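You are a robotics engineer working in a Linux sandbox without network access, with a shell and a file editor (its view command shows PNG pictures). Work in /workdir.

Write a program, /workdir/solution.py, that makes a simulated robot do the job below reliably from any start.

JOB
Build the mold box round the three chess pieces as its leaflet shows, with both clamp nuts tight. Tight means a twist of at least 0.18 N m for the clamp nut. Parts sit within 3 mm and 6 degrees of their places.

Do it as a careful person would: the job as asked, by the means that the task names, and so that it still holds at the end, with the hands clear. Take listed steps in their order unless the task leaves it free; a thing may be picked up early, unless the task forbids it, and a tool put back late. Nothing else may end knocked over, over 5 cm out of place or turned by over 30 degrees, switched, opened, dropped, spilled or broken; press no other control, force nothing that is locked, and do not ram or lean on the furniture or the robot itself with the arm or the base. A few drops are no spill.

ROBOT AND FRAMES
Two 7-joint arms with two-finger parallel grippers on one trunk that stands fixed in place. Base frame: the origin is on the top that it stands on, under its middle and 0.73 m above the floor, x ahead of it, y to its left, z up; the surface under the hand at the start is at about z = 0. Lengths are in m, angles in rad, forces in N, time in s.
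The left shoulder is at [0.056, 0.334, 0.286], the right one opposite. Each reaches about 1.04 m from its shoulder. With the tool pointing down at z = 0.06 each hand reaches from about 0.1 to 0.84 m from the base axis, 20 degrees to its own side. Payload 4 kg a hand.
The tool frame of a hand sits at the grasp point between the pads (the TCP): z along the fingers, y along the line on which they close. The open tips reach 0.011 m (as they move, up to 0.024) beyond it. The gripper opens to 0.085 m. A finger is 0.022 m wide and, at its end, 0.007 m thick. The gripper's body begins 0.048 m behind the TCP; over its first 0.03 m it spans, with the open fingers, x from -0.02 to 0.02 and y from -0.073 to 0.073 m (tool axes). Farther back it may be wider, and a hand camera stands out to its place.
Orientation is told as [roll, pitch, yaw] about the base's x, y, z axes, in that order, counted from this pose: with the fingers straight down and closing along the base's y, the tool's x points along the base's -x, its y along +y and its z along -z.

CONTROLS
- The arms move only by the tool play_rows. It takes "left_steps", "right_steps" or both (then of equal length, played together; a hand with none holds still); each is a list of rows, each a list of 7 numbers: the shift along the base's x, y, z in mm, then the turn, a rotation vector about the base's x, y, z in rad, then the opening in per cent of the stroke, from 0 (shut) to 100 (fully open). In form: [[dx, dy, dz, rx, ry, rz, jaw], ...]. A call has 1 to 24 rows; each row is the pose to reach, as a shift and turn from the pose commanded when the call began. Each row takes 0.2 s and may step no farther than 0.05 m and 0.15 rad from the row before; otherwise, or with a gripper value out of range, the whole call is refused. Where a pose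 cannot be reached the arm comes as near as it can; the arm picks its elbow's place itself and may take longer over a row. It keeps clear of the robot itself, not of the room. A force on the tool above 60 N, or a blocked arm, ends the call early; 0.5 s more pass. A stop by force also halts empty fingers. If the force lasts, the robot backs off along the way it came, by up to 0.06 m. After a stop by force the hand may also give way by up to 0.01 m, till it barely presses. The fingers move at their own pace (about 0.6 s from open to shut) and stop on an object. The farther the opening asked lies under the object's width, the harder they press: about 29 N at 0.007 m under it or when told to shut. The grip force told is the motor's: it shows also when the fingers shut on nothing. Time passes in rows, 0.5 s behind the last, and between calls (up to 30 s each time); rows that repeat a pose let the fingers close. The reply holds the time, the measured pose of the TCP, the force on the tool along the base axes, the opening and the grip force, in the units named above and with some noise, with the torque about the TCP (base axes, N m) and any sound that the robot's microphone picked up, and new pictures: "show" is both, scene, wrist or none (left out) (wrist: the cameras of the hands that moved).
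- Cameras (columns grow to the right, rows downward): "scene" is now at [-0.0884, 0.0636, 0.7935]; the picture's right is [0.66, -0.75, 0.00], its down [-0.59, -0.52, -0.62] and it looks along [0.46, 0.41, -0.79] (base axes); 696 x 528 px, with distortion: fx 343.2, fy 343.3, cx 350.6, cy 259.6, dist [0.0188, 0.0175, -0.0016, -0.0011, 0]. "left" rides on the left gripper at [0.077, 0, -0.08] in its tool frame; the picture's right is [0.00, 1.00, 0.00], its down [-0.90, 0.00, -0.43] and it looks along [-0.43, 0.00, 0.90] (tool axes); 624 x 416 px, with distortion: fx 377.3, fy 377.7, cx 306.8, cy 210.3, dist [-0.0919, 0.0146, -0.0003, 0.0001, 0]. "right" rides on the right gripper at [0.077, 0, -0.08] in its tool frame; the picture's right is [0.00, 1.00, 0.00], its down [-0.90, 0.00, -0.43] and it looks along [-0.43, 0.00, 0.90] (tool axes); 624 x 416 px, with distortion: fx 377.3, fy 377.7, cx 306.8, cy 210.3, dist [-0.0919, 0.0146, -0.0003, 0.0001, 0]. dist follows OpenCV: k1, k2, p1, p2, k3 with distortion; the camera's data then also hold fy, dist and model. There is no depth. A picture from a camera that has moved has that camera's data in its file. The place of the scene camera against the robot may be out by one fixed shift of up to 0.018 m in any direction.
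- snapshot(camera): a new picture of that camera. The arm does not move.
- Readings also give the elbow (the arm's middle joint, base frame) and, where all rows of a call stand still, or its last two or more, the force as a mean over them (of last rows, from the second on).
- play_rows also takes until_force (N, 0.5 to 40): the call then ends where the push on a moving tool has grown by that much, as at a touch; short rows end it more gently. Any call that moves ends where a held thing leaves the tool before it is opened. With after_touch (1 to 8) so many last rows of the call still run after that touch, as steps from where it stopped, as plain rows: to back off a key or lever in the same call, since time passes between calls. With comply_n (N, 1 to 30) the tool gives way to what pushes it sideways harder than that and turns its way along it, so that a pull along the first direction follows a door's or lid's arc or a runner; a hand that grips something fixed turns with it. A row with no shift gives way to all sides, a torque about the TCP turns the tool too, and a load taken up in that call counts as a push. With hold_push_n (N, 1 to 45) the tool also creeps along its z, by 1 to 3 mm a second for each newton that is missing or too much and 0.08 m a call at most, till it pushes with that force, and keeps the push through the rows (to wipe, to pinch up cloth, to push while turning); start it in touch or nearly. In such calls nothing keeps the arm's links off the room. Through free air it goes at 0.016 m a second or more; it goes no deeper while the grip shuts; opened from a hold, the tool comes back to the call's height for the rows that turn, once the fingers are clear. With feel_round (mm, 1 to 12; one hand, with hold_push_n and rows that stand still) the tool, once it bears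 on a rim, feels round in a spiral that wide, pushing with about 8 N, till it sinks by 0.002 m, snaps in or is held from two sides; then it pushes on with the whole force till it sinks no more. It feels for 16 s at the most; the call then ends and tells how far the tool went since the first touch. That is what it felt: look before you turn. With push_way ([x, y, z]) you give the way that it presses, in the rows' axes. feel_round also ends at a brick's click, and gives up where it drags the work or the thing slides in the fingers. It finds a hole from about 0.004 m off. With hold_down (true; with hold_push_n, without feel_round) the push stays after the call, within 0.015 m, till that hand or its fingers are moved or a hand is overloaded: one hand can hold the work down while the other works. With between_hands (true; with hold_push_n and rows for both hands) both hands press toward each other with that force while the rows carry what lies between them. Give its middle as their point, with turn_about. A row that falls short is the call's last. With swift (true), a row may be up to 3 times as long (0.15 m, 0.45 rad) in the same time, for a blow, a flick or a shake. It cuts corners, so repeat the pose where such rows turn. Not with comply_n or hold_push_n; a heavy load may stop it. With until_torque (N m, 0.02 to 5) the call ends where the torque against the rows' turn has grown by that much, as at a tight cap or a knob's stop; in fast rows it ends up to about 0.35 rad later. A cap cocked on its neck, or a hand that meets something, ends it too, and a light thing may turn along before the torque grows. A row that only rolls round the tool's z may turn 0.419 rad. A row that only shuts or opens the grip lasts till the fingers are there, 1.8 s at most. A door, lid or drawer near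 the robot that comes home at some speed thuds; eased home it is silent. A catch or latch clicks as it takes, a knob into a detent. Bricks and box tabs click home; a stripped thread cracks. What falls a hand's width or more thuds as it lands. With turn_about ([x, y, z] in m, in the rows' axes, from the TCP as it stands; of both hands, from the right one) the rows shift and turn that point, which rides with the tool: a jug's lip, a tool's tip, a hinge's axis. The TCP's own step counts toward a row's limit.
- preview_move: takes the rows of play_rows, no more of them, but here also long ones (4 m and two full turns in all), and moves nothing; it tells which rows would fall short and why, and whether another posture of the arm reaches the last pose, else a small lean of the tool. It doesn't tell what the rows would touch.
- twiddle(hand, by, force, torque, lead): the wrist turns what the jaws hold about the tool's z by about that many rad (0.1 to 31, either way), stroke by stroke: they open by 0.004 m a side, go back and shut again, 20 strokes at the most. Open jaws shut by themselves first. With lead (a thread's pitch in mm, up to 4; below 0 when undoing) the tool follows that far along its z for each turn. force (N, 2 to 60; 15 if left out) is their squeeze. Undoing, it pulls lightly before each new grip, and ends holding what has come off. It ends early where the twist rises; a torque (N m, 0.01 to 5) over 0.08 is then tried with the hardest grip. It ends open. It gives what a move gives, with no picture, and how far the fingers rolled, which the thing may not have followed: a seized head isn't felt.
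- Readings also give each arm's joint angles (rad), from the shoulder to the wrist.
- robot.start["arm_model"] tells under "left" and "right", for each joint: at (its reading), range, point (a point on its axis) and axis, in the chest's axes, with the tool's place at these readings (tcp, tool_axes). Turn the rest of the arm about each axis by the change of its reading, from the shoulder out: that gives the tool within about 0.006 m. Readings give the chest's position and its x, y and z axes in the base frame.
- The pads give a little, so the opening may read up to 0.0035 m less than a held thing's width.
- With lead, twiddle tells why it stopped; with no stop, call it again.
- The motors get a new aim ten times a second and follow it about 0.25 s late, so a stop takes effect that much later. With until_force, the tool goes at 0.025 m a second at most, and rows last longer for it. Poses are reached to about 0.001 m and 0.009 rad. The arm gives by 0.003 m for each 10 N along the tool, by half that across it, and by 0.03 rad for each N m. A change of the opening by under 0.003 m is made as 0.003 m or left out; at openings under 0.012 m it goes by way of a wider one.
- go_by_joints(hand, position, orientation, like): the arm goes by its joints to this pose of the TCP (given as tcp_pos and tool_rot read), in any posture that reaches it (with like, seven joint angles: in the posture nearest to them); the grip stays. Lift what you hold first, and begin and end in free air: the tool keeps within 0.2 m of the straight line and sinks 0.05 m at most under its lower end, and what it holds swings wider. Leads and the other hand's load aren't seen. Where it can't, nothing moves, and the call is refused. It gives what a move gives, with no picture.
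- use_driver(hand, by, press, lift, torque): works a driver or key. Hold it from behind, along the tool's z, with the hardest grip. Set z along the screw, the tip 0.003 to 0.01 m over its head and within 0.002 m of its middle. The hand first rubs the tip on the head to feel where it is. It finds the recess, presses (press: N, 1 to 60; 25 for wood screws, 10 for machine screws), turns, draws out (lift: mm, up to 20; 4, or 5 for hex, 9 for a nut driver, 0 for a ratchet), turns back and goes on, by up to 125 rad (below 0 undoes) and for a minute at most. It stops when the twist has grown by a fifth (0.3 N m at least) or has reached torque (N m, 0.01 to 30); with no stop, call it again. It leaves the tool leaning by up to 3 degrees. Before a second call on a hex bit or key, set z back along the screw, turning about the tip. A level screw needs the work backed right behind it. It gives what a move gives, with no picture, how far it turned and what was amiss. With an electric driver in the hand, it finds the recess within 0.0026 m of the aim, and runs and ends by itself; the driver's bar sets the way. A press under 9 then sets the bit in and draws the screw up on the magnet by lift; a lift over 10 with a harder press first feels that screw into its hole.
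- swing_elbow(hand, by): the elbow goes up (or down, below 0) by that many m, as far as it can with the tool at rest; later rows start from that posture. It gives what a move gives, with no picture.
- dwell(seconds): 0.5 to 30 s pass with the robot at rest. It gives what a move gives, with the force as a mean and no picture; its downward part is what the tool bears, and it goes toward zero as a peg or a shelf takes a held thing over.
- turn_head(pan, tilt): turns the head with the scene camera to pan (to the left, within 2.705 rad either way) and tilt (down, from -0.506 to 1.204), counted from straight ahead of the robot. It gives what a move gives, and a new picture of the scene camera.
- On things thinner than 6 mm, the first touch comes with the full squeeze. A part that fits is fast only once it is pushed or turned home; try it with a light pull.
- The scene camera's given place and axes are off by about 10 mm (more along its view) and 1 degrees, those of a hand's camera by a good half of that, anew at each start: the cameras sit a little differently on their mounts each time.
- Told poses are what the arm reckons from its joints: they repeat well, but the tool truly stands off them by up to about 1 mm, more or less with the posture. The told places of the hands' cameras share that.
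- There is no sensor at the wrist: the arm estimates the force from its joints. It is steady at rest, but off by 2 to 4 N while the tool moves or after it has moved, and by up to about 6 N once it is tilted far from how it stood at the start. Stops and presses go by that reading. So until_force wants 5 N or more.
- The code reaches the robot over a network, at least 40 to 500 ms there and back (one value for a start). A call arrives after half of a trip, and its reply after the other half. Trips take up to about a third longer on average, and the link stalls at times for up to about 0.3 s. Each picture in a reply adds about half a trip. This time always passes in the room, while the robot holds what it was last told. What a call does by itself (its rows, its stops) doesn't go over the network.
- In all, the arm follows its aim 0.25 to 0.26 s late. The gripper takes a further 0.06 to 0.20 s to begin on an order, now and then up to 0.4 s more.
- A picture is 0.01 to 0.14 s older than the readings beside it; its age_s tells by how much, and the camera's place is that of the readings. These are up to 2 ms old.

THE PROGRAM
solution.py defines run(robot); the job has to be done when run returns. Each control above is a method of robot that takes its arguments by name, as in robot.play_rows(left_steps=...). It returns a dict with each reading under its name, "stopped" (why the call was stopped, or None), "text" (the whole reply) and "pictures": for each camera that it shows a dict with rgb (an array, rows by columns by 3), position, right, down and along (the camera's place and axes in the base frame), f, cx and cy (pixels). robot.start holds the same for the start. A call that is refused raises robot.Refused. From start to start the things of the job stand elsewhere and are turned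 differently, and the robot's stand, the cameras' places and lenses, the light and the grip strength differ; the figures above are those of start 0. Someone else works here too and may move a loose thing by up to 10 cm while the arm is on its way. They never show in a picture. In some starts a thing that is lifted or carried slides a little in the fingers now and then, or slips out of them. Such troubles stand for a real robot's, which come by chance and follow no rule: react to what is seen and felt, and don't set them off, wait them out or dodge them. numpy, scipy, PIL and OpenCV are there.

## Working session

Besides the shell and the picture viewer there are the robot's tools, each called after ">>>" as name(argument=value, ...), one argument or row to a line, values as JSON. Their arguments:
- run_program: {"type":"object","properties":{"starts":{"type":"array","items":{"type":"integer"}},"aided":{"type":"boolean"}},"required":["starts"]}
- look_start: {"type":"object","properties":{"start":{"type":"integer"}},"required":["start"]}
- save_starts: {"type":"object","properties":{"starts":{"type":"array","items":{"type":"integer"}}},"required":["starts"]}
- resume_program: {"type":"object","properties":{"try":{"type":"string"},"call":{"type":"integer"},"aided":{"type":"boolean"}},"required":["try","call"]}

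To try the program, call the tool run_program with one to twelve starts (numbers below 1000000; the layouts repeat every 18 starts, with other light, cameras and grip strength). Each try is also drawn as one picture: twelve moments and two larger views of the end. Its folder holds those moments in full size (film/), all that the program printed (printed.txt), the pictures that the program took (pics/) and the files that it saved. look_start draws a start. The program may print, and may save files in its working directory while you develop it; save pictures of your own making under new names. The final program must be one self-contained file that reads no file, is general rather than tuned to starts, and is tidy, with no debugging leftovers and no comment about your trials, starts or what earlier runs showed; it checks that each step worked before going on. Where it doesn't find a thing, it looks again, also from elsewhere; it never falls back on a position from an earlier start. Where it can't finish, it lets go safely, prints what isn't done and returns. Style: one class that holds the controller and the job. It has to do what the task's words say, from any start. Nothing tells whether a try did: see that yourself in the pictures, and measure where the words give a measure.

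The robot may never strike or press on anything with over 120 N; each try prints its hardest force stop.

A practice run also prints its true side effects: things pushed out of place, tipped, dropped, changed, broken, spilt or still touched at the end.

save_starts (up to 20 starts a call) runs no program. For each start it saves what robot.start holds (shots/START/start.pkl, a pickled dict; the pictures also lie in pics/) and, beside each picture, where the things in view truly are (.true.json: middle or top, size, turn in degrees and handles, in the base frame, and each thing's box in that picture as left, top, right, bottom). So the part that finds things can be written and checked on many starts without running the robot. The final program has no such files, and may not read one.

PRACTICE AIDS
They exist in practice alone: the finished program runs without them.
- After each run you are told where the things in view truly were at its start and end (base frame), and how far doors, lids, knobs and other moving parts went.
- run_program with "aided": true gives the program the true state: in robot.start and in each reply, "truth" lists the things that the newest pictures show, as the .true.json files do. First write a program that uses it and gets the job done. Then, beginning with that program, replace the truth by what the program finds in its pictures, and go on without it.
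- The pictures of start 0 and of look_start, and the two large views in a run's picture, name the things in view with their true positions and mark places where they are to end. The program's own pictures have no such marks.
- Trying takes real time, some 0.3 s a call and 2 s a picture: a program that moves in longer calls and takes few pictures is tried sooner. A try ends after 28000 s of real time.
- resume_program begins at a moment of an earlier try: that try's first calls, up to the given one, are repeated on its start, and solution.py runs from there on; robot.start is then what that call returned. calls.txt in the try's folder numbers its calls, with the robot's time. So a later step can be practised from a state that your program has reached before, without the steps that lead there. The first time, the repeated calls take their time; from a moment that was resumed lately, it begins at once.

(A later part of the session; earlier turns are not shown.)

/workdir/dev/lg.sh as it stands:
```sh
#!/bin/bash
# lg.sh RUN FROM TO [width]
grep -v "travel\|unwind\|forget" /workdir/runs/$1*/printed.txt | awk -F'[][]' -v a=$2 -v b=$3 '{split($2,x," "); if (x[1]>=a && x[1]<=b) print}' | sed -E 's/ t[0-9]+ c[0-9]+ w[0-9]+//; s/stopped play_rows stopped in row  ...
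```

>>> run_program(
  starts=[132,135,136,143,144,145,146,147,148,149,150,151],
)

```text
start 132: the program ran to its end; ended at 1239 s after 385 calls; force stops 0; side effects: none; picture: runs/038_start132/film.png
truly, at the start (base frame, m): mold base middle [0.357, 0.089, 0.049], turned -89.0 degrees; resin rook middle [0.429, -0.234, 0.025], turned 100.0 degrees; resin bishop middle [0.356, -0.09, 0.028], turned 82.0 degrees; resin pawn middle [0.214, -0.032, 0.022], turned -136.0 degrees; corner post middle [0.272, -0.063, 0.035], turned 61.0 degrees; corner post middle [0.242, -0.129, 0.035], turned -116.0 degrees; corner post middle [0.449, 0.264, 0.035], turned -106.0 degrees; corner post middle [0.33, -0.148, 0.035], turned 115.0 degrees; long wall middle [0.375, 0.425, 0.035], turned 0.0 degrees; long wall middle [0.375, 0.345, 0.035], turned 0.0 degrees; short wall middle [0.375, 0.385, 0.035], turned 0.0 degrees; short wall middle [0.375, 0.305, 0.035], turned 0.0 degrees; top frame middle [0.225, 0.13, 0.016], turned -93.0 degrees; clamp nut middle [0.124, 0.238, 0.007], turned -155.0 degrees; leaflet middle [0.592, 0.098, 0.133], turned -87.0 degrees
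truly, at the end (base frame, m): mold base middle [0.356, 0.089, 0.049], turned -89.0 degrees; resin rook middle [0.356, 0.128, 0.036], turned 115.0 degrees; resin bishop middle [0.356, 0.087, 0.039], turned 82.0 degrees; resin pawn middle [0.357, 0.051, 0.033], turned -150.0 degrees; corner post middle [0.321, 0.021, 0.043], turned 1.0 degrees; corner post middle [0.391, 0.158, 0.043], turned -179.0 degrees; corner post middle [0.319, 0.157, 0.043], turned -89.0 degrees; corner post middle [0.393, 0.021, 0.043], turned 91.0 degrees; long wall middle [0.392, 0.089, 0.047], turned -90.0 degrees; long wall middle [0.32, 0.088, 0.047], turned -89.0 degrees; short wall middle [0.356, 0.021, 0.047], turned 1.0 degrees; short wall middle [0.355, 0.158, 0.047], turned 1.0 degrees; top frame middle [0.357, 0.089, 0.082], turned -90.0 degrees; clamp nut middle [0.357, -0.013, 0.093], turned -152.0 degrees; clamp nut middle [0.355, 0.191, 0.093], turned 180.0 degrees; small thumb nut middle [0.278, -0.53, 0.084], turned -90.0 degrees
                                                                                                                                                                                                                                                                                                                                                                                                                                                                                                                                                                                                                                                                                                                                                                                                                                                                                                                                                                                                                                                                                                                                                                                                                                                                                                                                                                                                              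                                                                                                                                                                                                                                                                                                                                                                                                                                                                                                                                                                                                                                                                                                                                                                                                                                                                                                                                                                                                                                                                                                                                                                                  end

start 135: the program ran to its end; ended at 1323 s after 394 calls; force stops 0; side effects: none; picture: runs/038_start135/film.png
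truly, at the start (base frame, m): mold base middle [0.358, 0.035, 0.049], turned -84.0 degrees; resin rook middle [0.46, -0.304, 0.025], turned 4.0 degrees; resin bishop middle [0.393, -0.304, 0.028], turned -145.0 degrees; resin pawn middle [0.144, -0.258, 0.022], turned -151.0 degrees; corner post middle [0.456, 0.0, 0.035], turned -162.0 degrees; corner post middle [0.454, -0.114, 0.035], turned 26.0 degrees; corner post middle [0.099, -0.005, 0.035], turned -63.0 degrees; corner post middle [0.278, -0.186, 0.035], turned -22.0 degrees; long wall middle [0.375, 0.325, 0.035], turned 0.0 degrees; long wall middle [0.375, 0.245, 0.035], turned 0.0 degrees; short wall middle [0.375, 0.285, 0.035], turned 0.0 degrees; short wall middle [0.375, 0.205, 0.035], turned 0.0 degrees; top frame middle [0.23, 0.03, 0.016], turned -90.0 degrees; clamp nut middle [0.326, 0.378, 0.007], turned 133.0 degrees; clamp nut middle [0.236, 0.178, 0.007], turned 16.0 degrees; leaflet middle [0.596, 0.028, 0.133], turned -92.0 degrees
truly, at the end (base frame, m): mold base middle [0.358, 0.035, 0.049], turned -84.0 degrees; resin rook middle [0.354, 0.074, 0.036], turned -5.0 degrees; resin bishop middle [0.358, 0.034, 0.039], turned -123.0 degrees; resin pawn middle [0.362, -0.004, 0.033], turned -115.0 degrees; corner post middle [0.4, -0.029, 0.043], turned 96.0 degrees; corner post middle [0.387, 0.107, 0.043], turned -174.0 degrees; corner post middle [0.315, 0.1, 0.043], turned -84.0 degrees; corner post middle [0.329, -0.036, 0.043], turned 5.0 degrees; long wall middle [0.322, 0.032, 0.047], turned -84.0 degrees; long wall middle [0.394, 0.039, 0.047], turned -84.0 degrees; short wall middle [0.351, 0.103, 0.047], turned 6.0 degrees; short wall middle [0.364, -0.032, 0.047],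 turned 6.0 degrees; top frame middle [0.358, 0.035, 0.082], turned -84.0 degrees; clamp nut middle [0.368, -0.066, 0.093], turned 47.0 degrees; clamp nut middle [0.347, 0.137, 0.093], turned -24.0 degrees; small thumb nut middle [0.278, -0.63, 0.084], turned -90.0 degrees
                                                                                                                                                                                                                                                                                                                                                                                                                                                                                                                                                                                                                                                                                                                                                                                                                                                                                                                                                                                                                                                                                                                                                                                                                                                                                                                                                                                                                                                                                                                                                                                                                                                                                                                                                                                                                                                                                                                                                                                                                                                                                                                                                                                                              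                                                                                                                                                                                                                                                                                                                                                                                  end

start 136: the program ran to its end; ended at 1358 s after 452 calls; force stops 0; side effects: none; picture: runs/038_start136/film.png
truly, at the start (base frame, m): mold base middle [0.408, 0.05, 0.049], turned -92.0 degrees; resin rook middle [0.309, -0.201, 0.025], turned 29.0 degrees; resin bishop middle [0.387, -0.153, 0.028], turned -168.0 degrees; resin pawn middle [0.144, -0.204, 0.022], turned 149.0 degrees; corner post middle [0.24, -0.288, 0.035], turned 50.0 degrees; corner post middle [0.465, -0.171, 0.035], turned 170.0 degrees; corner post middle [0.113, -0.13, 0.035], turned 167.0 degrees; corner post middle [0.109, -0.05, 0.035], turned -135.0 degrees; long wall middle [0.375, 0.325, 0.035], turned 0.0 degrees; long wall middle [0.375, 0.245, 0.035], turned 0.0 degrees; short wall middle [0.375, 0.285, 0.035], turned 0.0 degrees; short wall middle [0.375, 0.205, 0.035], turned 0.0 degrees; top frame middle [0.259, 0.011, 0.016], turned -87.0 degrees; clamp nut middle [0.133, 0.196, 0.007], turned 38.0 degrees; clamp nut middle [0.129, 0.112, 0.007], turned -2.0 degrees; leaflet middle [0.591, -0.038, 0.133], turned -89.0 degrees
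truly, at the end (base frame, m): mold base middle [0.407, 0.048, 0.049], turned -93.0 degrees; resin rook middle [0.409, 0.087, 0.036], turned 101.0 degrees; resin bishop middle [0.407, 0.046, 0.039], turned 143.0 degrees; resin pawn middle [0.405, 0.01, 0.033], turned 160.0 degrees; corner post middle [0.367, -0.018, 0.043], turned -3.0 degrees; corner post middle [0.446, 0.114, 0.043], turned 177.0 degrees; corner post middle [0.439, -0.022, 0.043], turned 87.0 degrees; corner post middle [0.375, 0.118, 0.043], turned -93.0 degrees; long wall middle [0.371, 0.05, 0.047], turned -93.0 degrees; long wall middle [0.443, 0.046, 0.047], turned -93.0 degrees; short wall middle [0.411, 0.116, 0.047], turned -3.0 degrees; short wall middle [0.403, -0.02, 0.047], turned -3.0 degrees; top frame middle [0.406, 0.047, 0.082], turned -93.0 degrees; clamp nut middle [0.412, 0.15, 0.093], turned 9.0 degrees; clamp nut middle [0.401, -0.054, 0.093], turned -34.0 degrees; small thumb nut middle [0.278, -0.63, 0.084], turned -90.0 degrees
                                                                                                                                                                                                                                                                                                                                                                                                                                                                                                                                                                                                                                                                                                                                                                                                                                                                                                                                                                                                                                                                                                                                                                                                                                                                                                                                                                                                               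                                                                                                                                                                                                                                                                                                                                                                                                                                                                                                                                                                                                                                                                                                                                                                                                                                                                                                                                                                                                                                                                                                                                                                                 end

start 143: the program ran to its end; ended at 1289 s after 498 calls; force stops 0; side effects: none; picture: runs/038_start143/film.png
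truly, at the start (base frame, m): mold base middle [0.387, 0.096, 0.049], turned -85.0 degrees; resin rook middle [0.636, -0.073, 0.025], turned -149.0 degrees; resin bishop middle [0.386, -0.108, 0.028], turned -60.0 degrees; resin pawn middle [0.238, -0.059, 0.022], turned 149.0 degrees; corner post middle [0.448, -0.145, 0.035], turned -175.0 degrees; corner post middle [0.316, -0.116, 0.035], turned 77.0 degrees; corner post middle [0.107, -0.025, 0.035], turned 144.0 degrees; corner post middle [0.596, -0.205, 0.035], turned 50.0 degrees; long wall middle [0.375, 0.425, 0.035], turned 0.0 degrees; long wall middle [0.375, 0.345, 0.035], turned 0.0 degrees; short wall middle [0.375, 0.385, 0.035], turned 0.0 degrees; short wall middle [0.375, 0.305, 0.035], turned 0.0 degrees; top frame middle [0.24, 0.11, 0.016], turned -90.0 degrees; clamp nut middle [0.078, 0.121, 0.007], turned -84.0 degrees; clamp nut middle [0.202, 0.437, 0.007], turned -3.0 degrees; leaflet middle [0.596, 0.192, 0.133], turned -92.0 degrees
truly, at the end (base frame, m): mold base middle [0.387, 0.095, 0.049], turned -85.0 degrees; resin rook middle [0.384, 0.134, 0.036], turned -143.0 degrees; resin bishop middle [0.387, 0.093, 0.039], turned -130.0 degrees; resin pawn middle [0.391, 0.057, 0.033], turned 140.0 degrees; corner post middle [0.345, 0.16, 0.043], turned 5.0 degrees; corner post middle [0.429, 0.031, 0.043], turned 95.0 degrees; corner post middle [0.416, 0.166, 0.043], turned -175.0 degrees; corner post middle [0.383, -0.143, 0.035], turned -179.0 degrees; long wall middle [0.375, 0.425, 0.035], turned 0.0 degrees; long wall middle [0.375, 0.345, 0.035], turned 0.0 degrees; short wall middle [0.375, 0.385, 0.035], turned 0.0 degrees; short wall middle [0.365, 0.006, 0.019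], turned -35.0 degrees; top frame middle [0.227, 0.11, 0.016], turned -97.0 degrees; clamp nut middle [0.078, 0.121, 0.007], turned -84.0 degrees; clamp nut middle [0.202, 0.437, 0.007], turned -3.0 degrees; small thumb nut middle [0.278, -0.53, 0.084], turned -90.0 degrees
                                                                                                                                                                                                                                                                                                                                                                                                                                                                                                                                                                                                                                                                                                                                                                                                                                                                                                                                                                                                                                                                                                                                                                                                                                                                                                                                                                                                                                                                                                                                                                                                                                                                                                                                                                                                                                                                                                                                                                                                                                                                                                                                                                                                            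                                                                                                                                                                                                                                                                                                                                                                                    end

start 144: the program ran to its end; ended at 1469 s after 428 calls; force stops 0; side effects: none; picture: runs/038_start144/film.png
truly, at the start (base frame, m): mold base middle [0.365, 0.438, 0.049], turned -92.0 degrees; resin rook middle [0.317, 0.217, 0.025], turned -173.0 degrees; resin bishop middle [0.204, 0.129, 0.028], turned -50.0 degrees; resin pawn middle [0.454, 0.291, 0.022], turned -94.0 degrees; corner post middle [0.211, 0.559, 0.035], turned 72.0 degrees; corner post middle [0.118, 0.194, 0.035], turned -22.0 degrees; corner post middle [0.568, 0.151, 0.035], turned -161.0 degrees; corner post middle [0.343, 0.267, 0.035], turned 174.0 degrees; long wall middle [0.375, 0.725, 0.035], turned 0.0 degrees; long wall middle [0.375, 0.645, 0.035], turned 0.0 degrees; short wall middle [0.375, 0.685, 0.035], turned 0.0 degrees; short wall middle [0.375, 0.605, 0.035], turned 0.0 degrees; top frame middle [0.224, 0.354, 0.016], turned -85.0 degrees; clamp nut middle [0.348, 0.78, 0.007], turned 126.0 degrees; clamp nut middle [0.137, 0.569, 0.007], turned 85.0 degrees; small thumb nut middle [0.321, -0.202, 0.084], turned -90.0 degrees
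truly, at the end (base frame, m): mold base middle [0.358, 0.435, 0.049], turned -92.0 degrees; resin rook middle [0.36, 0.474, 0.036], turned -158.0 degrees; resin bishop middle [0.359, 0.433, 0.039], turned 98.0 degrees; resin pawn middle [0.357, 0.396, 0.033], turned -81.0 degrees; corner post middle [0.397, 0.502, 0.043], turned 179.0 degrees; corner post middle [0.32, 0.369, 0.043], turned -2.0 degrees; corner post middle [0.324, 0.505, 0.043], turned -92.0 degrees; corner post middle [0.392, 0.366, 0.043], turned 89.0 degrees; long wall middle [0.395, 0.433, 0.047], turned -92.0 degrees; long wall middle [0.322, 0.437, 0.047], turned -92.0 degrees; short wall middle [0.36, 0.504, 0.047], turned -2.0 degrees; short wall middle [0.356, 0.367, 0.047], turned -3.0 degrees; top frame middle [0.358, 0.435, 0.082], turned -92.0 degrees; clamp nut middle [0.361, 0.537, 0.093], turned 80.0 degrees; clamp nut middle [0.355, 0.333, 0.093], turned 4.0 degrees; white insert carton middle [0.005, -0.715, 0.01], turned 4.0 degrees
                                                                                                                                                                                                                                                                                                                                                                                                                                                                                                                                                                                                                                                                                                                                                                                                                                                                                                                                                                                                                                                                                                                                                                                                                                                                                                                                                                                                                 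                                                                                                                                                                                                                                                                                                                                                                                                                                                                                                                                                                                                                                                                                                                                                                                                                                                                                                                                                                                                                                                                                                                                                                               end

start 145: the program ran to its end; ended at 1632 s after 527 calls; force stops 0; side effects: none; picture: runs/038_start145/film.png
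truly, at the start (base frame, m): mold base middle [0.37, 0.43, 0.049], turned -90.0 degrees; resin rook middle [0.275, 0.191, 0.025], turned -145.0 degrees; resin bishop middle [0.268, 0.287, 0.028], turned 178.0 degrees; resin pawn middle [0.582, 0.168, 0.022], turned 27.0 degrees; corner post middle [0.101, 0.225, 0.035], turned 89.0 degrees; corner post middle [0.22, 0.238, 0.035], turned -94.0 degrees; corner post middle [0.411, 0.182, 0.035], turned 76.0 degrees; corner post middle [0.454, 0.501, 0.035], turned -99.0 degrees; long wall middle [0.375, 0.725, 0.035], turned 0.0 degrees; long wall middle [0.375, 0.645, 0.035], turned 0.0 degrees; short wall middle [0.375, 0.685, 0.035], turned 0.0 degrees; short wall middle [0.375, 0.605, 0.035], turned 0.0 degrees; top frame middle [0.232, 0.446, 0.016], turned -90.0 degrees; clamp nut middle [0.144, 0.358, 0.007], turned -180.0 degrees; leaflet middle [0.588, 0.455, 0.133], turned -90.0 degrees; small thumb nut middle [0.321, -0.202, 0.084], turned -90.0 degrees
truly, at the end (base frame, m): mold base middle [0.369, 0.43, 0.049], turned -91.0 degrees; resin rook middle [0.369, 0.469, 0.036], turned -72.0 degrees; resin bishop middle [0.369, 0.428, 0.039], turned -137.0 degrees; resin pawn middle [0.368, 0.391, 0.033], turned 42.0 degrees; corner post middle [0.334, 0.499, 0.043], turned -91.0 degrees; corner post middle [0.332, 0.363, 0.043], turned -1.0 degrees; corner post middle [0.404, 0.362, 0.043], turned 88.0 degrees; corner post middle [0.406, 0.498, 0.043], turned 180.0 degrees; long wall middle [0.405, 0.43, 0.047], turned -91.0 degrees; long wall middle [0.333, 0.432, 0.047], turned -91.0 degrees; short wall middle [0.37, 0.498, 0.047], turned -1.0 degrees; short wall middle [0.368, 0.363, 0.047],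 turned 179.0 degrees; top frame middle [0.369, 0.43, 0.082], turned -91.0 degrees; clamp nut middle [0.37, 0.532, 0.093], turned -22.0 degrees; clamp nut middle [0.367, 0.328, 0.093], turned 12.0 degrees; white insert carton middle [0.005, -0.715, 0.01], turned 4.0 degrees
truly, parts that move: brown flat box left front ear turns from 90 (shut) to 0 (open) degrees: -0 at the start, -0 to -0 on the way, -0 at the end
                                                                                                                                                                                                                                                                                                                                                                                                                                                                                                                                                                                                                                                                                                                                                                                                                                                                                                                                                                                                                                                                                                                                                                                                                                                                                                                                                                                                                                                                                                                                                                                                                                                                                                                                                                                                                                                                                                                                                                                                                                                         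                                                                                                                                                                                                                                                                                                                                                                                                                                                                                                                                       end

start 146: the program ran to its end; ended at 1371 s after 441 calls; force stops 0; side effects: none; picture: runs/038_start146/film.png
truly, at the start (base frame, m): mold base middle [0.386, 0.055, 0.049], turned -85.0 degrees; resin rook middle [0.113, -0.13, 0.025], turned -29.0 degrees; resin bishop middle [0.081, 0.051, 0.028], turned -127.0 degrees; resin pawn middle [0.208, -0.18, 0.022], turned 164.0 degrees; corner post middle [0.414, -0.15, 0.035], turned -19.0 degrees; corner post middle [0.273, -0.048, 0.035], turned 110.0 degrees; corner post middle [0.139, 0.163, 0.035], turned 119.0 degrees; corner post middle [0.592, -0.175, 0.035], turned -37.0 degrees; long wall middle [0.375, 0.425, 0.035], turned 0.0 degrees; long wall middle [0.375, 0.345, 0.035], turned 0.0 degrees; short wall middle [0.375, 0.385, 0.035], turned 0.0 degrees; short wall middle [0.375, 0.305, 0.035], turned 0.0 degrees; top frame middle [0.23, 0.13, 0.016], turned -90.0 degrees; clamp nut middle [0.212, 0.29, 0.007], turned -160.0 degrees; clamp nut middle [0.361, 0.221, 0.007], turned -129.0 degrees; leaflet middle [0.577, 0.104, 0.133], turned -86.0 degrees
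truly, at the end (base frame, m): mold base middle [0.388, 0.055, 0.049], turned -86.0 degrees; resin rook middle [0.385, 0.094, 0.036], turned 51.0 degrees; resin bishop middle [0.388, 0.053, 0.039], turned 133.0 degrees; resin pawn middle [0.391, 0.016, 0.033], turned -162.0 degrees; corner post middle [0.357, -0.015, 0.043], turned 5.0 degrees; corner post middle [0.429, -0.01, 0.043], turned 95.0 degrees; corner post middle [0.419, 0.126, 0.043], turned -175.0 degrees; corner post middle [0.346, 0.12, 0.043], turned -86.0 degrees; long wall middle [0.424, 0.058, 0.047], turned -86.0 degrees; long wall middle [0.352, 0.053, 0.047], turned -86.0 degrees; short wall middle [0.392, -0.013, 0.047], turned 4.0 degrees; top frame middle [0.388, 0.055, 0.082], turned -86.0 degrees; clamp nut middle [0.38, 0.157, 0.093], turned 165.0 degrees; clamp nut middle [0.396, -0.047, 0.093], turned -160.0 degrees; small thumb nut middle [0.278, -0.53, 0.084], turned -90.0 degrees; small thumb nut middle [0.321, -0.558, 0.084], turned -90.0 degrees
                                                                                                                                                                                                                                                                                                                                                                                                                                                                                                                                                                                                                                                                                                                                                                                                                                                                                                                                                                                                                                                                                                                                                                                                                                                                                                                                                                                                     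                                                                                                                                                                                                                                                                                                                                                                                                                                                                                                                                                                                                                                                                                                                                                                                                                                                                                                                                                                                                                                                                                                                                                                                           end

start 147: the program ran to its end; ended at 1272 s after 395 calls; force stops 0; side effects: none; picture: runs/038_start147/film.png
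truly, at the start (base frame, m): mold base middle [0.32, 0.48, 0.049], turned -90.0 degrees; resin rook middle [0.391, 0.312, 0.025], turned -74.0 degrees; resin bishop middle [0.304, 0.273, 0.028], turned 173.0 degrees; resin pawn middle [0.413, 0.442, 0.022], turned 102.0 degrees; corner post middle [0.149, 0.317, 0.035], turned 170.0 degrees; corner post middle [0.216, 0.278, 0.035], turned -18.0 degrees; corner post middle [0.379, 0.2, 0.035], turned 121.0 degrees; corner post middle [0.209, 0.21, 0.035], turned -155.0 degrees; long wall middle [0.325, 0.775, 0.035], turned 0.0 degrees; long wall middle [0.325, 0.695, 0.035], turned 0.0 degrees; short wall middle [0.325, 0.735, 0.035], turned 0.0 degrees; short wall middle [0.325, 0.655, 0.035], turned 0.0 degrees; top frame middle [0.18, 0.48, 0.016], turned -90.0 degrees; clamp nut middle [0.075, 0.684, 0.007], turned -97.0 degrees; clamp nut middle [0.126, 0.689, 0.007], turned -17.0 degrees; small thumb nut middle [0.271, -0.152, 0.084], turned -90.0 degrees
truly, at the end (base frame, m): mold base middle [0.319, 0.479, 0.049], turned -90.0 degrees; resin rook middle [0.319, 0.519, 0.036], turned -59.0 degrees; resin bishop middle [0.319, 0.478, 0.039], turned -81.0 degrees; resin pawn middle [0.318, 0.44, 0.033], turned 41.0 degrees; corner post middle [0.283, 0.548, 0.043], turned -90.0 degrees; corner post middle [0.355, 0.411, 0.043], turned 89.0 degrees; corner post middle [0.355, 0.548, 0.043], turned 180.0 degrees; corner post middle [0.282, 0.412, 0.043], turned 0.0 degrees; long wall middle [0.282, 0.48, 0.047], turned -90.0 degrees; long wall middle [0.355, 0.48, 0.047], turned -90.0 degrees; short wall middle [0.319, 0.548, 0.047], turned 0.0 degrees; short wall middle [0.319, 0.412, 0.047], turned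 0.0 degrees; top frame middle [0.319, 0.479, 0.082], turned -90.0 degrees; clamp nut middle [0.319, 0.377, 0.093], turned 143.0 degrees; clamp nut middle [0.319, 0.581, 0.093], turned -108.0 degrees; brown flat box left front ear middle [0.121, -0.638, 0.002], turned to -0.0 degrees (shut 90.0, open 0.0)
truly, parts that move: brown flat box left front ear turns from 90 (shut) to 0 (open) degrees: -0 at the start, -0 to -0 on the way, -0 at the end; brown flat box front wall turns from 90 (shut) to 0 (open) degrees: -0 at the start, -0 to -0 on the way, -0 at the end
                                                                                                                                                                                                                                                                                                                                                                                                                                                                                                                                                                                                                                                                                                                                                                                                                                                                                                                                                                                                                                                                                                                                                                                                                                                                                                                                                                                                                                                                                                                                                                                                                                                                                                                                                                                                                                                                                                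                                                                                                                                                                                                                                                                                                                                                                                                                                                                                                                                                                                                                                                                                                end

start 148: the program ran to its end; ended at 1287 s after 411 calls; force stops 0; side effects: none; picture: runs/038_start148/film.png
truly, at the start (base frame, m): mold base middle [0.322, 0.574, 0.049], turned -78.0 degrees; resin rook middle [0.274, 0.333, 0.025], turned -89.0 degrees; resin bishop middle [0.42, 0.373, 0.028], turned -156.0 degrees; resin pawn middle [0.413, 0.275, 0.022], turned -173.0 degrees; corner post middle [0.129, 0.435, 0.035], turned 177.0 degrees; corner post middle [0.188, 0.348, 0.035], turned 1.0 degrees; corner post middle [0.349, 0.331, 0.035], turned 101.0 degrees; corner post middle [0.357, 0.399, 0.035], turned 46.0 degrees; long wall middle [0.325, 0.875, 0.035], turned 0.0 degrees; long wall middle [0.325, 0.795, 0.035], turned 0.0 degrees; short wall middle [0.325, 0.835, 0.035], turned 0.0 degrees; short wall middle [0.325, 0.755, 0.035], turned 0.0 degrees; top frame middle [0.18, 0.58, 0.016], turned -90.0 degrees; clamp nut middle [0.138, 0.822, 0.007], turned -147.0 degrees; clamp nut middle [0.091, 0.598, 0.007], turned 137.0 degrees; leaflet middle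 [0.529, -0.08, 0.133], turned -90.0 degrees
truly, at the end (base frame, m): mold base middle [0.32, 0.573, 0.049], turned -79.0 degrees; resin rook middle [0.312, 0.611, 0.036], turned -109.0 degrees; resin bishop middle [0.321, 0.571, 0.039], turned -108.0 degrees; resin pawn middle [0.328, 0.535, 0.033], turned -163.0 degrees; corner post middle [0.298, 0.499, 0.043], turned 11.0 degrees; corner post middle [0.272, 0.633, 0.043], turned -78.0 degrees; corner post middle [0.343, 0.647, 0.043], turned -169.0 degrees; corner post middle [0.369, 0.513, 0.043], turned 101.0 degrees; long wall middle [0.285, 0.566, 0.047], turned -79.0 degrees; long wall middle [0.356, 0.58, 0.047], turned -79.0 degrees; short wall middle [0.333, 0.507, 0.047], turned 11.0 degrees; short wall middle [0.307, 0.64, 0.047], turned 12.0 degrees; top frame middle [0.32, 0.573, 0.082], turned -79.0 degrees; clamp nut middle [0.301, 0.673, 0.093], turned 178.0 degrees; clamp nut middle [0.34, 0.473, 0.093], turned 69.0 degrees; brown flat box inner wall middle [0.063, -0.65, 0.002], turned to -0.0 degrees (shut 90.0, open 0.0)
truly, parts that move: brown flat box inner wall turns from 90 (shut) to 0 (open) degrees: -0 at the start, -0 to -0 on the way, -0 at the end
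                                                                                                                                                                                                                                                                                                                                                                                                                                                                                                                                                                                                                                                                                                                                                                                                                                                                                                                                                                                                                                                                                                                                                                                                                                                                                                                                                                                                                                                                                                                                                                                                                                                                                                                                                                                                                                                                                                                                                                                                                                                                                                                                                                                                                                                                                                                                                                                                                                                                                                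                                                                                                end

start 149: the program ran to its end; ended at 1367 s after 384 calls; force stops 0; side effects: none; picture: runs/038_start149/film.png
truly, at the start (base frame, m): mold base middle [0.373, 0.052, 0.049], turned -105.0 degrees; resin rook middle [0.437, -0.29, 0.025], turned 94.0 degrees; resin bishop middle [0.359, -0.188, 0.028], turned -122.0 degrees; resin pawn middle [0.232, -0.243, 0.022], turned -52.0 degrees; corner post middle [0.279, -0.209, 0.035], turned -24.0 degrees; corner post middle [0.259, -0.105, 0.035], turned 97.0 degrees; corner post middle [0.49, -0.201, 0.035], turned -134.0 degrees; corner post middle [0.251, -0.147, 0.035], turned 60.0 degrees; long wall middle [0.375, 0.325, 0.035], turned 0.0 degrees; long wall middle [0.375, 0.245, 0.035], turned 0.0 degrees; short wall middle [0.375, 0.285, 0.035], turned 0.0 degrees; short wall middle [0.375, 0.205, 0.035], turned 0.0 degrees; top frame middle [0.184, 0.054, 0.016], turned -97.0 degrees; clamp nut middle [0.213, 0.243, 0.007], turned 29.0 degrees; clamp nut middle [0.185, 0.326, 0.007], turned 1.0 degrees; leaflet middle [0.582, 0.063, 0.133], turned -94.0 degrees
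truly, at the end (base frame, m): mold base middle [0.371, 0.05, 0.049], turned -106.0 degrees; resin rook middle [0.382, 0.089, 0.036], turned 139.0 degrees; resin bishop middle [0.37, 0.049, 0.039], turned -77.0 degrees; resin pawn middle [0.36, 0.013, 0.033], turned -8.0 degrees; corner post middle [0.318, -0.005, 0.043], turned -16.0 degrees; corner post middle [0.388, -0.025, 0.043], turned 74.0 degrees; corner post middle [0.355, 0.126, 0.043], turned -106.0 degrees; corner post middle [0.424, 0.106, 0.043], turned 164.0 degrees; long wall middle [0.336, 0.06, 0.047], turned -106.0 degrees; long wall middle [0.406, 0.041, 0.047], turned -106.0 degrees; short wall middle [0.352, -0.015, 0.047], turned -16.0 degrees; short wall middle [0.389, 0.116, 0.047], turned -15.0 degrees; top frame middle [0.371, 0.05, 0.082], turned -106.0 degrees; clamp nut middle [0.343, -0.048, 0.093], turned -12.0 degrees; clamp nut middle [0.398, 0.148, 0.093], turned -71.0 degrees; small thumb nut middle [0.278, -0.63, 0.084], turned -90.0 degrees
                                                                                                                                                                                                                                                                                                                                                                                                                                                                                                                                                                                                                                                                                                                                                                                                                                                                                                                                                                                                                                                                                                                                                                                                                                                                                                                                                                                                       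                                                                                                                                                                                                                                                                                                                                                                                                                                                                                                                                                                                                                                                                                                                                                                                                                                                                                                                                                                                                                                                                                                                                                                                         end

start 150: the program ran to its end; ended at 1246 s after 404 calls; force stops 0; side effects: none; picture: runs/038_start150/film.png
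truly, at the start (base frame, m): mold base middle [0.357, 0.089, 0.049], turned -89.0 degrees; resin rook middle [0.429, -0.234, 0.025], turned 100.0 degrees; resin bishop middle [0.356, -0.09, 0.028], turned 82.0 degrees; resin pawn middle [0.214, -0.032, 0.022], turned -136.0 degrees; corner post middle [0.272, -0.063, 0.035], turned 61.0 degrees; corner post middle [0.242, -0.129, 0.035], turned -116.0 degrees; corner post middle [0.449, 0.264, 0.035], turned -106.0 degrees; corner post middle [0.33, -0.148, 0.035], turned 115.0 degrees; long wall middle [0.375, 0.425, 0.035], turned 0.0 degrees; long wall middle [0.375, 0.345, 0.035], turned 0.0 degrees; short wall middle [0.375, 0.385, 0.035], turned 0.0 degrees; short wall middle [0.375, 0.305, 0.035], turned 0.0 degrees; top frame middle [0.225, 0.13, 0.016], turned -93.0 degrees; clamp nut middle [0.124, 0.238, 0.007], turned -155.0 degrees; leaflet middle [0.592, 0.098, 0.133], turned -87.0 degrees
truly, at the end (base frame, m): mold base middle [0.355, 0.09, 0.049], turned -89.0 degrees; resin rook middle [0.355, 0.13, 0.036], turned 131.0 degrees; resin bishop middle [0.356, 0.088, 0.039], turned 84.0 degrees; resin pawn middle [0.357, 0.051, 0.033], turned -151.0 degrees; corner post middle [0.321, 0.022, 0.043], turned 0.0 degrees; corner post middle [0.39, 0.159, 0.043], turned -179.0 degrees; corner post middle [0.318, 0.158, 0.043], turned -89.0 degrees; corner post middle [0.392, 0.023, 0.043], turned 90.0 degrees; long wall middle [0.392, 0.092, 0.047], turned -89.0 degrees; long wall middle [0.32, 0.09, 0.047], turned -89.0 degrees; short wall middle [0.356, 0.023, 0.047], turned 1.0 degrees; short wall middle [0.355, 0.158, 0.047], turned 1.0 degrees; top frame middle [0.355, 0.09, 0.082], turned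 -89.0 degrees; clamp nut middle [0.357, -0.012, 0.093], turned -115.0 degrees; clamp nut middle [0.353, 0.192, 0.093], turned -155.0 degrees; small thumb nut middle [0.278, -0.53, 0.084], turned -90.0 degrees
                                                                                                                                                                                                                                                                                                                                                                                                                                                                                                                                                                                                                                                                                                                                                                                                                                                                                                                                                                                                                                                                                                                                                                                                                                                                                                                                                                                                                                                                                                                                                                                                                                                                                                                                                                                                                                                                                                                                                                                                                                                                                                                                                                                                                                                                              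                                                                                                                                                                                                                                                                                                                  end

start 151: the program ran to its end; ended at 1340 s after 514 calls; force stops 0; side effects: none; picture: runs/038_start151/film.png
truly, at the start (base frame, m): mold base middle [0.378, 0.015, 0.049], turned -100.0 degrees; resin rook middle [0.155, -0.151, 0.025], turned 108.0 degrees; resin bishop middle [0.418, -0.313, 0.028], turned 27.0 degrees; resin pawn middle [0.356, -0.145, 0.022], turned 154.0 degrees; corner post middle [0.305, -0.14, 0.035], turned -131.0 degrees; corner post middle [0.195, -0.235, 0.035], turned -8.0 degrees; corner post middle [0.218, -0.114, 0.035], turned 91.0 degrees; corner post middle [0.282, -0.24, 0.035], turned 35.0 degrees; long wall middle [0.375, 0.325, 0.035], turned 0.0 degrees; long wall middle [0.375, 0.245, 0.035], turned 0.0 degrees; short wall middle [0.375, 0.285, 0.035], turned 0.0 degrees; short wall middle [0.375, 0.205, 0.035], turned 0.0 degrees; top frame middle [0.23, 0.03, 0.016], turned -90.0 degrees; clamp nut middle [0.106, -0.015, 0.007], turned -118.0 degrees; clamp nut middle [0.235, 0.293, 0.007], turned 151.0 degrees; leaflet middle [0.593, 0.002, 0.133], turned -88.0 degrees
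truly, at the end (base frame, m): mold base middle [0.378, 0.015, 0.049], turned -100.0 degrees; resin rook middle [0.385, 0.053, 0.036], turned 113.0 degrees; resin bishop middle [0.379, 0.013, 0.039], turned 33.0 degrees; resin pawn middle [0.371, -0.023, 0.033], turned 114.0 degrees; corner post middle [0.331, -0.045, 0.043], turned -10.0 degrees; corner post middle [0.355, 0.089, 0.043], turned -99.0 degrees; corner post middle [0.402, -0.058, 0.043], turned 80.0 degrees; corner post middle [0.425, 0.076, 0.043], turned 170.0 degrees; long wall middle [0.376, 0.32, 0.021], turned 0.0 degrees; long wall middle [0.353, 0.245, 0.043], turned 179.0 degrees; short wall middle [0.375, 0.282, 0.035], turned 0.0 degrees; short wall middle [0.375, 0.205, 0.035], turned 0.0 degrees; top frame middle [0.23, 0.03, 0.016], turned -90.0 degrees; clamp nut middle [0.106, -0.015, 0.007], turned -118.0 degrees; clamp nut middle [0.235, 0.293, 0.007], turned 151.0 degrees; small thumb nut middle [0.278, -0.63, 0.084], turned -90.0 degrees
                                                                                                                                                                                                                                                                                                                                                                                                                                                                                                                                                                                                                                                                                                                                                                                                                                                                                                                                                                                                                                                                                                                                                                                                                                                                                                                                                                                                              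                                                                                                                                                                                                                                                                                                                                                                                                                                                                                                                                                                                                                                                                                                                                                                                                                                                                                                                                                                                                                                                                                                                                                                                  end
```

```bash
cd /workdir; grep -E "TROUBLE|Traceback|HOOK|Not done|built and|SOUND|TIGHTEN|is not in its" runs/038_start1*/printed.txt | sed 's/runs.038_start//; s/.printed.txt//' | cut -c1-200
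```

```text
132:[367 t1151 c89 w1588] TIGHTEN -0.102 True
132:[374 t1191 c92 w1666] TIGHTEN 0.102 True
132:[381 t1224 c95 w1720] TIGHTEN -0.102 True
132:The mold box is built and clamped.
135:[359 t1208 c91 w1493] TIGHTEN -0.102 True
135:[383 t1276 c93 w1596] TIGHTEN 0.102 True
135:[390 t1311 c96 w1649] TIGHTEN -0.102 True
135:The mold box is built and clamped.
136:[369 t1162 c99 w1545] TIGHTEN -0.102 True
136:[440 t1306 c101 w1756] TIGHTEN 0.102 True
136:[448 t1342 c104 w1809] TIGHTEN -0.102 True
136:The mold box is built and clamped.
143:[133 t325 c35 w328] TROUBLE RuntimeError('the post slipped out of the fingers')
143:[245 t580 c55 w605] TROUBLE RuntimeError('the short wall did not go all the way down')
143:a post is not in its seat
143:[277 t649 c61 w674] TROUBLE RuntimeError('the fingers did not close on the post')
143:[365 t882 c74 w965] TROUBLE RuntimeError('the post did not go into its place')
143:[407 t1009 c77 w1143] TROUBLE RuntimeError('the post did not go into its place')
143:[449 t1136 c79 w1323] TROUBLE RuntimeError('the post did not go into its place')
143:[489 t1260 c82 w1504] TROUBLE RuntimeError('the post did not go into its place')
143:Not done: a post is not in place; a short wall is not in place; a short wall is not in place; a long wall is not in place; a long wall is not in place; a frame is not in place; a nut is not in pla
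144:[393 t1352 c107 w1692] TIGHTEN -0.102 True
144:[400 t1392 c109 w1755] TIGHTEN 0.102 True
144:[423 t1453 c111 w1829] TIGHTEN -0.102 True
144:The mold box is built and clamped.
145:[414 t1103 c126 w1195] TROUBLE RuntimeError('the fingers did not get round the nut')
145:[507 t1533 c147 w1796] TIGHTEN -0.102 True
145:[515 t1581 c149 w1872] TIGHTEN 0.102 True
145:[522 t1615 c151 w1922] TIGHTEN -0.102 True
145:The mold box is built and clamped.
146:[391 t1232 c89 w1548] TIGHTEN -0.102 True
146:[414 t1292 c92 w1640] TIGHTEN 0.102 True
146:[437 t1356 c94 w1731] TIGHTEN -0.102 True
146:The mold box is built and clamped.
147:[359 t1164 c104 w1506] TIGHTEN -0.102 True
147:[383 t1224 c107 w1599] TIGHTEN 0.102 True
147:[390 t1257 c108 w1650] TIGHTEN -0.102 True
147:The mold box is built and clamped.
148:[ 78 t220 c28 w210] TROUBLE RuntimeError('the bishop is not where it was')
148:[377 t1174 c92 w1501] TIGHTEN -0.102 True
148:[400 t1240 c94 w1603] TIGHTEN 0.102 True
148:[407 t1273 c96 w1654] TIGHTEN -0.102 True
148:The mold box is built and clamped.
149:[350 t1243 c79 w1529] TIGHTEN -0.102 True
149:[373 t1314 c81 w1638] TIGHTEN 0.102 True
149:[380 t1350 c84 w1696] TIGHTEN -0.102 True
149:The mold box is built and clamped.
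150:[370 t1139 c91 w1582] TIGHTEN -0.102 True
150:[393 t1199 c94 w1684] TIGHTEN 0.102 True
150:[400 t1232 c96 w1738] TIGHTEN -0.102 True
150:The mold box is built and clamped.
151:[232 t560 c68 w557] TROUBLE RuntimeError('the short wall has shifted in the fingers')
151:[335 t872 c110 w903] TROUBLE RuntimeError('the short wall did not go into its place')
151:[411 t1064 c120 w1107] TROUBLE RuntimeError('the short wall did not go into its place')
151:[459 t1192 c126 w1266] TROUBLE RuntimeError('the short wall did not go into its place')
151:[507 t1319 c132 w1425] TROUBLE RuntimeError('the short wall did not go into its place')
151:Not done: a short wall is not in place; a short wall is not in place; a long wall is not in place; a long wall is not in place; a frame is not in place; a nut is not in place; a nut is not in plac
```

```bash
cd /workdir; dev/lg.sh 038_start143 120 366 190 | grep -v "plan_step\|travel\|track base" | head -130
```

```text
[120] grip [ 0.1 0.2 68.9] [179.9 -0.2 -89.8] 1.0 141 0.1 w 0.02 
[122] inserted post base [1.6, 0.8, 1.6]
[123] delivered post base [428.7 31.1 8. ] [ 0. 0. 95.5]
[125] plan post [ 0.448 -0.145] 0.71 right lean 0/0 w20 -> base [0.357 0.025 0.008] tilt 0
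[127] measure post True [ 447.8 -144.9 0.1] [ -0. 0. -174.9] 
[127] approached post [ 0.448 -0.145] 0.70 right lean 0/0 w20 -> base [0.357 0.025 0.008] tilt 0
[130] shows post True [ 0.5 0. -0. ] 
[133] stopped play_rows stopped in row 6 (right hand): the held thing left the tool; the commanded pose is now the measured one [0.4482, -0.1447, 0.1316] [0.0, 0.4, -0.3] 0.0
[133] TROUBLE RuntimeError('the post slipped out of the fingers')
[137] inspected
[147] SETTLE post [513. -84.9 10.1] [-72.2 -89.6 125.9] astray 
[147] examined ['post'] [ 0.492 -0.113 0.02 ]
[147] sought post
[147] plan post [ 0.513 -0.085] 4.00 right lean 30/60 w20 -> table [ 0.231 -0.085 0. ] tilt 0
[150] shows post True [-0.5 -0.1 0. ] 
[150] measure post True [512.6 -85. 10.1] [-71.8 -89.6 125.5] 
[150] approached post [ 0.513 -0.085] 3.94 right lean 30/60 w20 -> table [ 0.231 -0.085 0. ] tilt 0
[153] shows post True [ 0.6 0.2 -0. ] 
[156] picked post width 0.02 grip [44.2 0.6 46.9] [179.8 60.1 0.1]
[160] delivered post table [230.6 -85.4 0. ] [0. 0. 0.]
[168] SETTLE post [231.4 -85.1 69. ] [-180. 0.1 -89.9] 
[168] examined ['post'] [ 0.231 -0.085 0.034]
[168] plan post [ 0.597 -0.205] 0.73 right lean 0/0 w20 -> base [0.358 0.025 0.008] tilt 0
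[170] measure post True [ 596.2 -204.8 0.1] [ 0. -0. 50.5] 
[170] approached post [ 0.596 -0.205] 0.70 right lean 0/0 w20 -> base [0.358 0.025 0.008] tilt 0
[173] shows post True [ 0.3 0.1 -0.1] 
[176] picked post width 0.02 grip [ 0. -0.9 69.5] [-179.9 0.1 -0.2]
[178] grip [-0.2 -0.9 69.1] [-179.5 0.1 -0.3] 0.99 142 0.21 w 0.02 
[180] grip [-0.5 -0.9 69.2] [-179.6 0.2 -0.2] 0.97 142 0.22 w 0.02 
[182] inserted post base [-1.1, -0.6, 5.4]
[183] delivered post base [357.7 25.1 8. ] [0. 0. 5.4]
[185] plan post [ 0.231 -0.085] 1.05 right lean 0/0 w20 -> base [0.417 0.167 0.008] tilt 0
[187] measure post True [231.1 -84.9 0. ] [ 0. -0. -90.5] 
[187] approached post [ 0.231 -0.085] 1.00 right lean 0/0 w20 -> base [0.345 0.16 0.008] tilt 0
[190] shows post True [ 0.3 -0.3 0. ] 
[193] picked post width 0.02 grip [ 0.2 -0.6 69.9] [179.9 -0. 90.1]
[195] grip [ 0.6 -0.1 69.7] [-179.9 -0.1 90.1] 1.0 145 0.14 w 0.02 
[197] grip [ 0.6 -0.3 69.6] [180. -0.1 90.1] 1.0 145 0.12 w 0.02 
[199] inserted post base [-1.6, 1.3, 3.3]
[200] delivered post base [345.1 160.1 8. ] [ 0. 0. -84.5]
[202] plan post [ 0.107 -0.025] 1.99 left lean 10/10 w20 -> base [0.417 0.167 0.008] tilt 0
[208] measure post True [106.2 -26.4 -0. ] [ -0. -0. 144.3] 
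[208] approached post [ 0.106 -0.026] 1.53 left lean 10/10 w20 -> base [0.417 0.167 0.008] tilt 0
[211] shows post True [ 0.3 -0.1 0.1] 
[214] picked post width 0.02 grip [ 1.6 -0.1 58.6] [-179.9 -10. -179.9]
[216] grip [ 1.7 0.9 58.8] [-179.9 -10. -179.9] 1.0 52 0.1 w 0.02 
[218] grip [ 1.6 0.8 58.7] [-179.9 -10. -179.9] 0.98 65 0.09 w 0.02 
[220] inserted post base [0.9, 0.9, 4.4]
[221] delivered post base [416.3 165.6 8. ] [ 0. 0. -174.6]
[225] inspected
[225] plan short wall [0.376 0.305] 2.16 left lean 0/0 w5 -> base [0.394 0.027 0.016] tilt 0
[227] track rack True [375.7 364.5 0. ] [0. 0. 0.1] 
[227] measure short wall True [375.7 304.5 4. ] [0. 0. 0.1] 
[227] approached short wall [0.376 0.305] 2.07 left lean 0/0 w5 -> base [0.394 0.027 0.016] tilt 0
[230] shows short wall True [0. 0. 0.] 
[233] picked short wall width 0.0048 grip [ 0. -0.1 72.8] [179.9 -0. -0.3]
[235] grip [ 1.9 0.4 73. ] [-179.9 0. -0.4] 0.7 156 0.69 w 0.0048 
[237] grip [ 3. 1.1 72.8] [-180. 0.1 -0.4] 0.87 158 0.4 w 0.0048 
[238] TOUCH row 1 [0.391, 0.0274, 0.1585] [2.6, 0.4, 0.3] 0.0048
[239] TOUCH row 3 [0.3909, 0.0276, 0.1581] [0.8, 0.7, 0.2] 0.0048
[240] feel , 0.0, 0.0], [0.0, 1.0, 0.0], [0.0, 0.0, 1.0]] | head pan, tilt: [0.291, 1.0] | stopped in row 2 (left hand): it sank and bears again, or is held from two sides; the commanded pos
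[240] stopped play_rows stopped in row 2 (left hand): it sank and bears again, or is held from two sides; the commanded pose is now the measured one [0.3908, 0.0245, 0.1529] [0.3, 1.2, 0.8] 
[241] TOUCH row 19 [0.3918, 0.0237, 0.1054] [1.7, 0.6, 0.2] 0.0052
[241] inserted short wall base [1.7, 0.6, 0.2]
[242] delivered short wall base [393.1 27.1 16. ] [0. 0. 5.3]
[245] TOUCH row 4 [0.3912, 0.0236, 0.1132] [0.6, 1.3, 0.5] 0.0
[245] TROUBLE RuntimeError('the short wall did not go all the way down')
[248] sits post [ 0.068 -0.036] False
[252] sits post [ 0.068 -0.036] False
[254] sits post [ 0.068 -0.036] False
[254] inspected
[261] examined ['short wall'] [0.393 0.027 0.047]
[269] SETTLE post [274.6 12.2 9.3] [ 8.4 73.4 13.1] astray 
[269] examined ['post'] [0.304 0.014 0.02 ]
[269] sought post
[269] plan post [0.275 0.012] 3.83 left lean 14/60 w20 -> table [ 0.381 -0.145 0. ] tilt 0
[272] shows post True [ 3.1 0.4 -0. ] 
[272] measure post True [277.6 12.6 9.3] [ 8.4 73.4 13.6] 
[272] approached post [0.278 0.013] 3.53 left lean 24/50 w20 -> table [ 0.381 -0.145 0. ] tilt 0
[275] shows post True [-0.8 0.3 0. ] 
[277] TROUBLE RuntimeError('the fingers did not close on the post')
[278] stopped play_rows stopped in row 3 (left hand): the held thing left the tool; the commanded pose is now the measured one [0.3344, 0.0173, 0.0622] [0.9, 0.6, -2.3] 0.0
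[281] inspected
[289] SETTLE post [332.6 28.2 10.4] [-80.1 87.7 119.7] astray 
[289] examined ['post'] [0.3 0.016 0.02 ]
[289] sought post
[289] plan NONE
[291] shows post True [ 0. 0.5 -0. ] 
[291] measure post True [332.6 28.7 10.4] [-80.1 87.7 119.9] 
[291] approached post [0.333 0.029] 1.17 left lean 2/2 w20 CRAMPED -> table [ 0.265 -0.091 0.01 ] tilt 90
[294] shows post True [ 2.3 -0.4 -0. ] 
[297] picked post width 0.02 grip [21. -0.4 25.2] [-20.8 -89.9 21. ]
[301] delivered post table [264.6 -91.5 10.4] [-80.1 87.7 89.7]
[309] SETTLE post [260.9 -92.2 10.2] [-90.2 0.4 80. ] astray 
[309] examined ['post'] [ 0.231 -0.085 0.011]
[309] plan post [ 0.261 -0.092] 3.26 left lean 30/60 w20 -> table [ 0.381 -0.145 0. ] tilt 0
[312] shows post True [1.2 1.3 0. ] 
[312] measure post True [262. -90.9 10.2] [-90.2 0.4 80.1] 
[312] approached post [ 0.262 -0.091] 3.19 left lean 30/60 w20 -> table [ 0.381 -0.145 0. ] tilt 0
[315] shows post True [-0. 0. -0.] 
[318] picked post width 0.02 grip [-16.2 0.2 13.7] [60. -0.1 90. ]
[323] delivered post table [ 380.6 -145.4 0. ] [0. 0. 0.]
[332] SETTLE post [ 380.4 -147.2 69.1] [179.8 0.2 179.7] 
[332] examined ['post'] [ 0.381 -0.145 0.034]
[332] plan post [ 0.381 -0.147] 0.74 left lean 0/0 w20 -> base [0.358 0.025 0.008] tilt 0
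[334] measure post True [ 379.5 -145.6 0.1] [-0. 0. 90.5] 
[334] approached post [ 0.38 -0.146] 0.69 left lean 0/0 w20 -> base [0.358 0.025 0.008] tilt 0
[337] shows post True [-0.2 -0.2 -0. ] 
[340] picked post width 0.02 grip [-0.2 0.1 69.6] [-179.8 0.1 -179.9]
[342] grip [-0.7 0.8 69.4] [-180. 0.2 -180. ] 1.0 95 0.14 w 0.02 
[344] grip [-0.1 1. 69. ] [-180. -0.1 -180. ] 0.99 108 0.13 w 0.02 
[346] TOUCH row 3 [0.359, 0.0236, 0.0901] [1.3, 0.6, 3.1] 0.02
[347] feel t tool went since the first touch: [0.0006, 0.0037, -0.0001] | chest position: [-0.0001, -0.0, 0.2855] | chest axes: [[1.0, 0.0, 0.0001], [0.0, 1.0, 0.0], [-0.0001, 0.0, 1.0]] | h
[348] TOUCH row 3 [0.3595, 0.0282, 0.09] [1.2, 1.1, -1.2] 0.02
[350] grip [-0.3 1.4 69.5] [-179.9 0.2 -180. ] 1.0 99 0.15 w 0.02 
[352] grip [ 0.5 1.1 68.5] [ 180. -0.3 -180. ] 0.99 108 0.16 w 0.02 
[354] TOUCH row 3 [0.3593, 0.0239, 0.0901] [1.0, 1.3, 2.0] 0.02
[355] feel tool went since the first touch: [-0.0001, 0.0033, -0.0001] | chest position: [-0.0001, -0.0, 0.2855] | chest axes: [[1.0, 0.0, 0.0001], [0.0, 1.0, 0.0], [-0.0001, 0.0, 1.0]] | he
[356] TOUCH row 3 [0.3595, 0.0279, 0.0898] [1.8, 0.0, 0.7] 0.02
[358] grip [ 0.5 1.3 69.6] [-180. 0.2 -179.9] 1.0 98 0.14 w 0.02 
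[360] grip [ 0.7 1.3 68.1] [-179.9 -0.5 -179.9] 0.98 108 0.15 w 0.02 
[362] TOUCH row 3 [0.3602, 0.0245, 0.0897] [0.5, -0.5, 1.9] 0.02
[363] feel t tool went since the first touch: [0.0006, 0.0041, -0.0001] | chest position: [-0.0001, -0.0, 0.2855] | chest axes: [[1.0, 0.0, 0.0001], [0.0, 1.0, 0.0], [-0.0001, 0.0, 1.0]] | h
[364] TOUCH row 3 [0.3611, 0.0291, 0.0898] [1.5, 0.7, -0.8] 0.02
[365] TROUBLE RuntimeError('the post did not go into its place')
```

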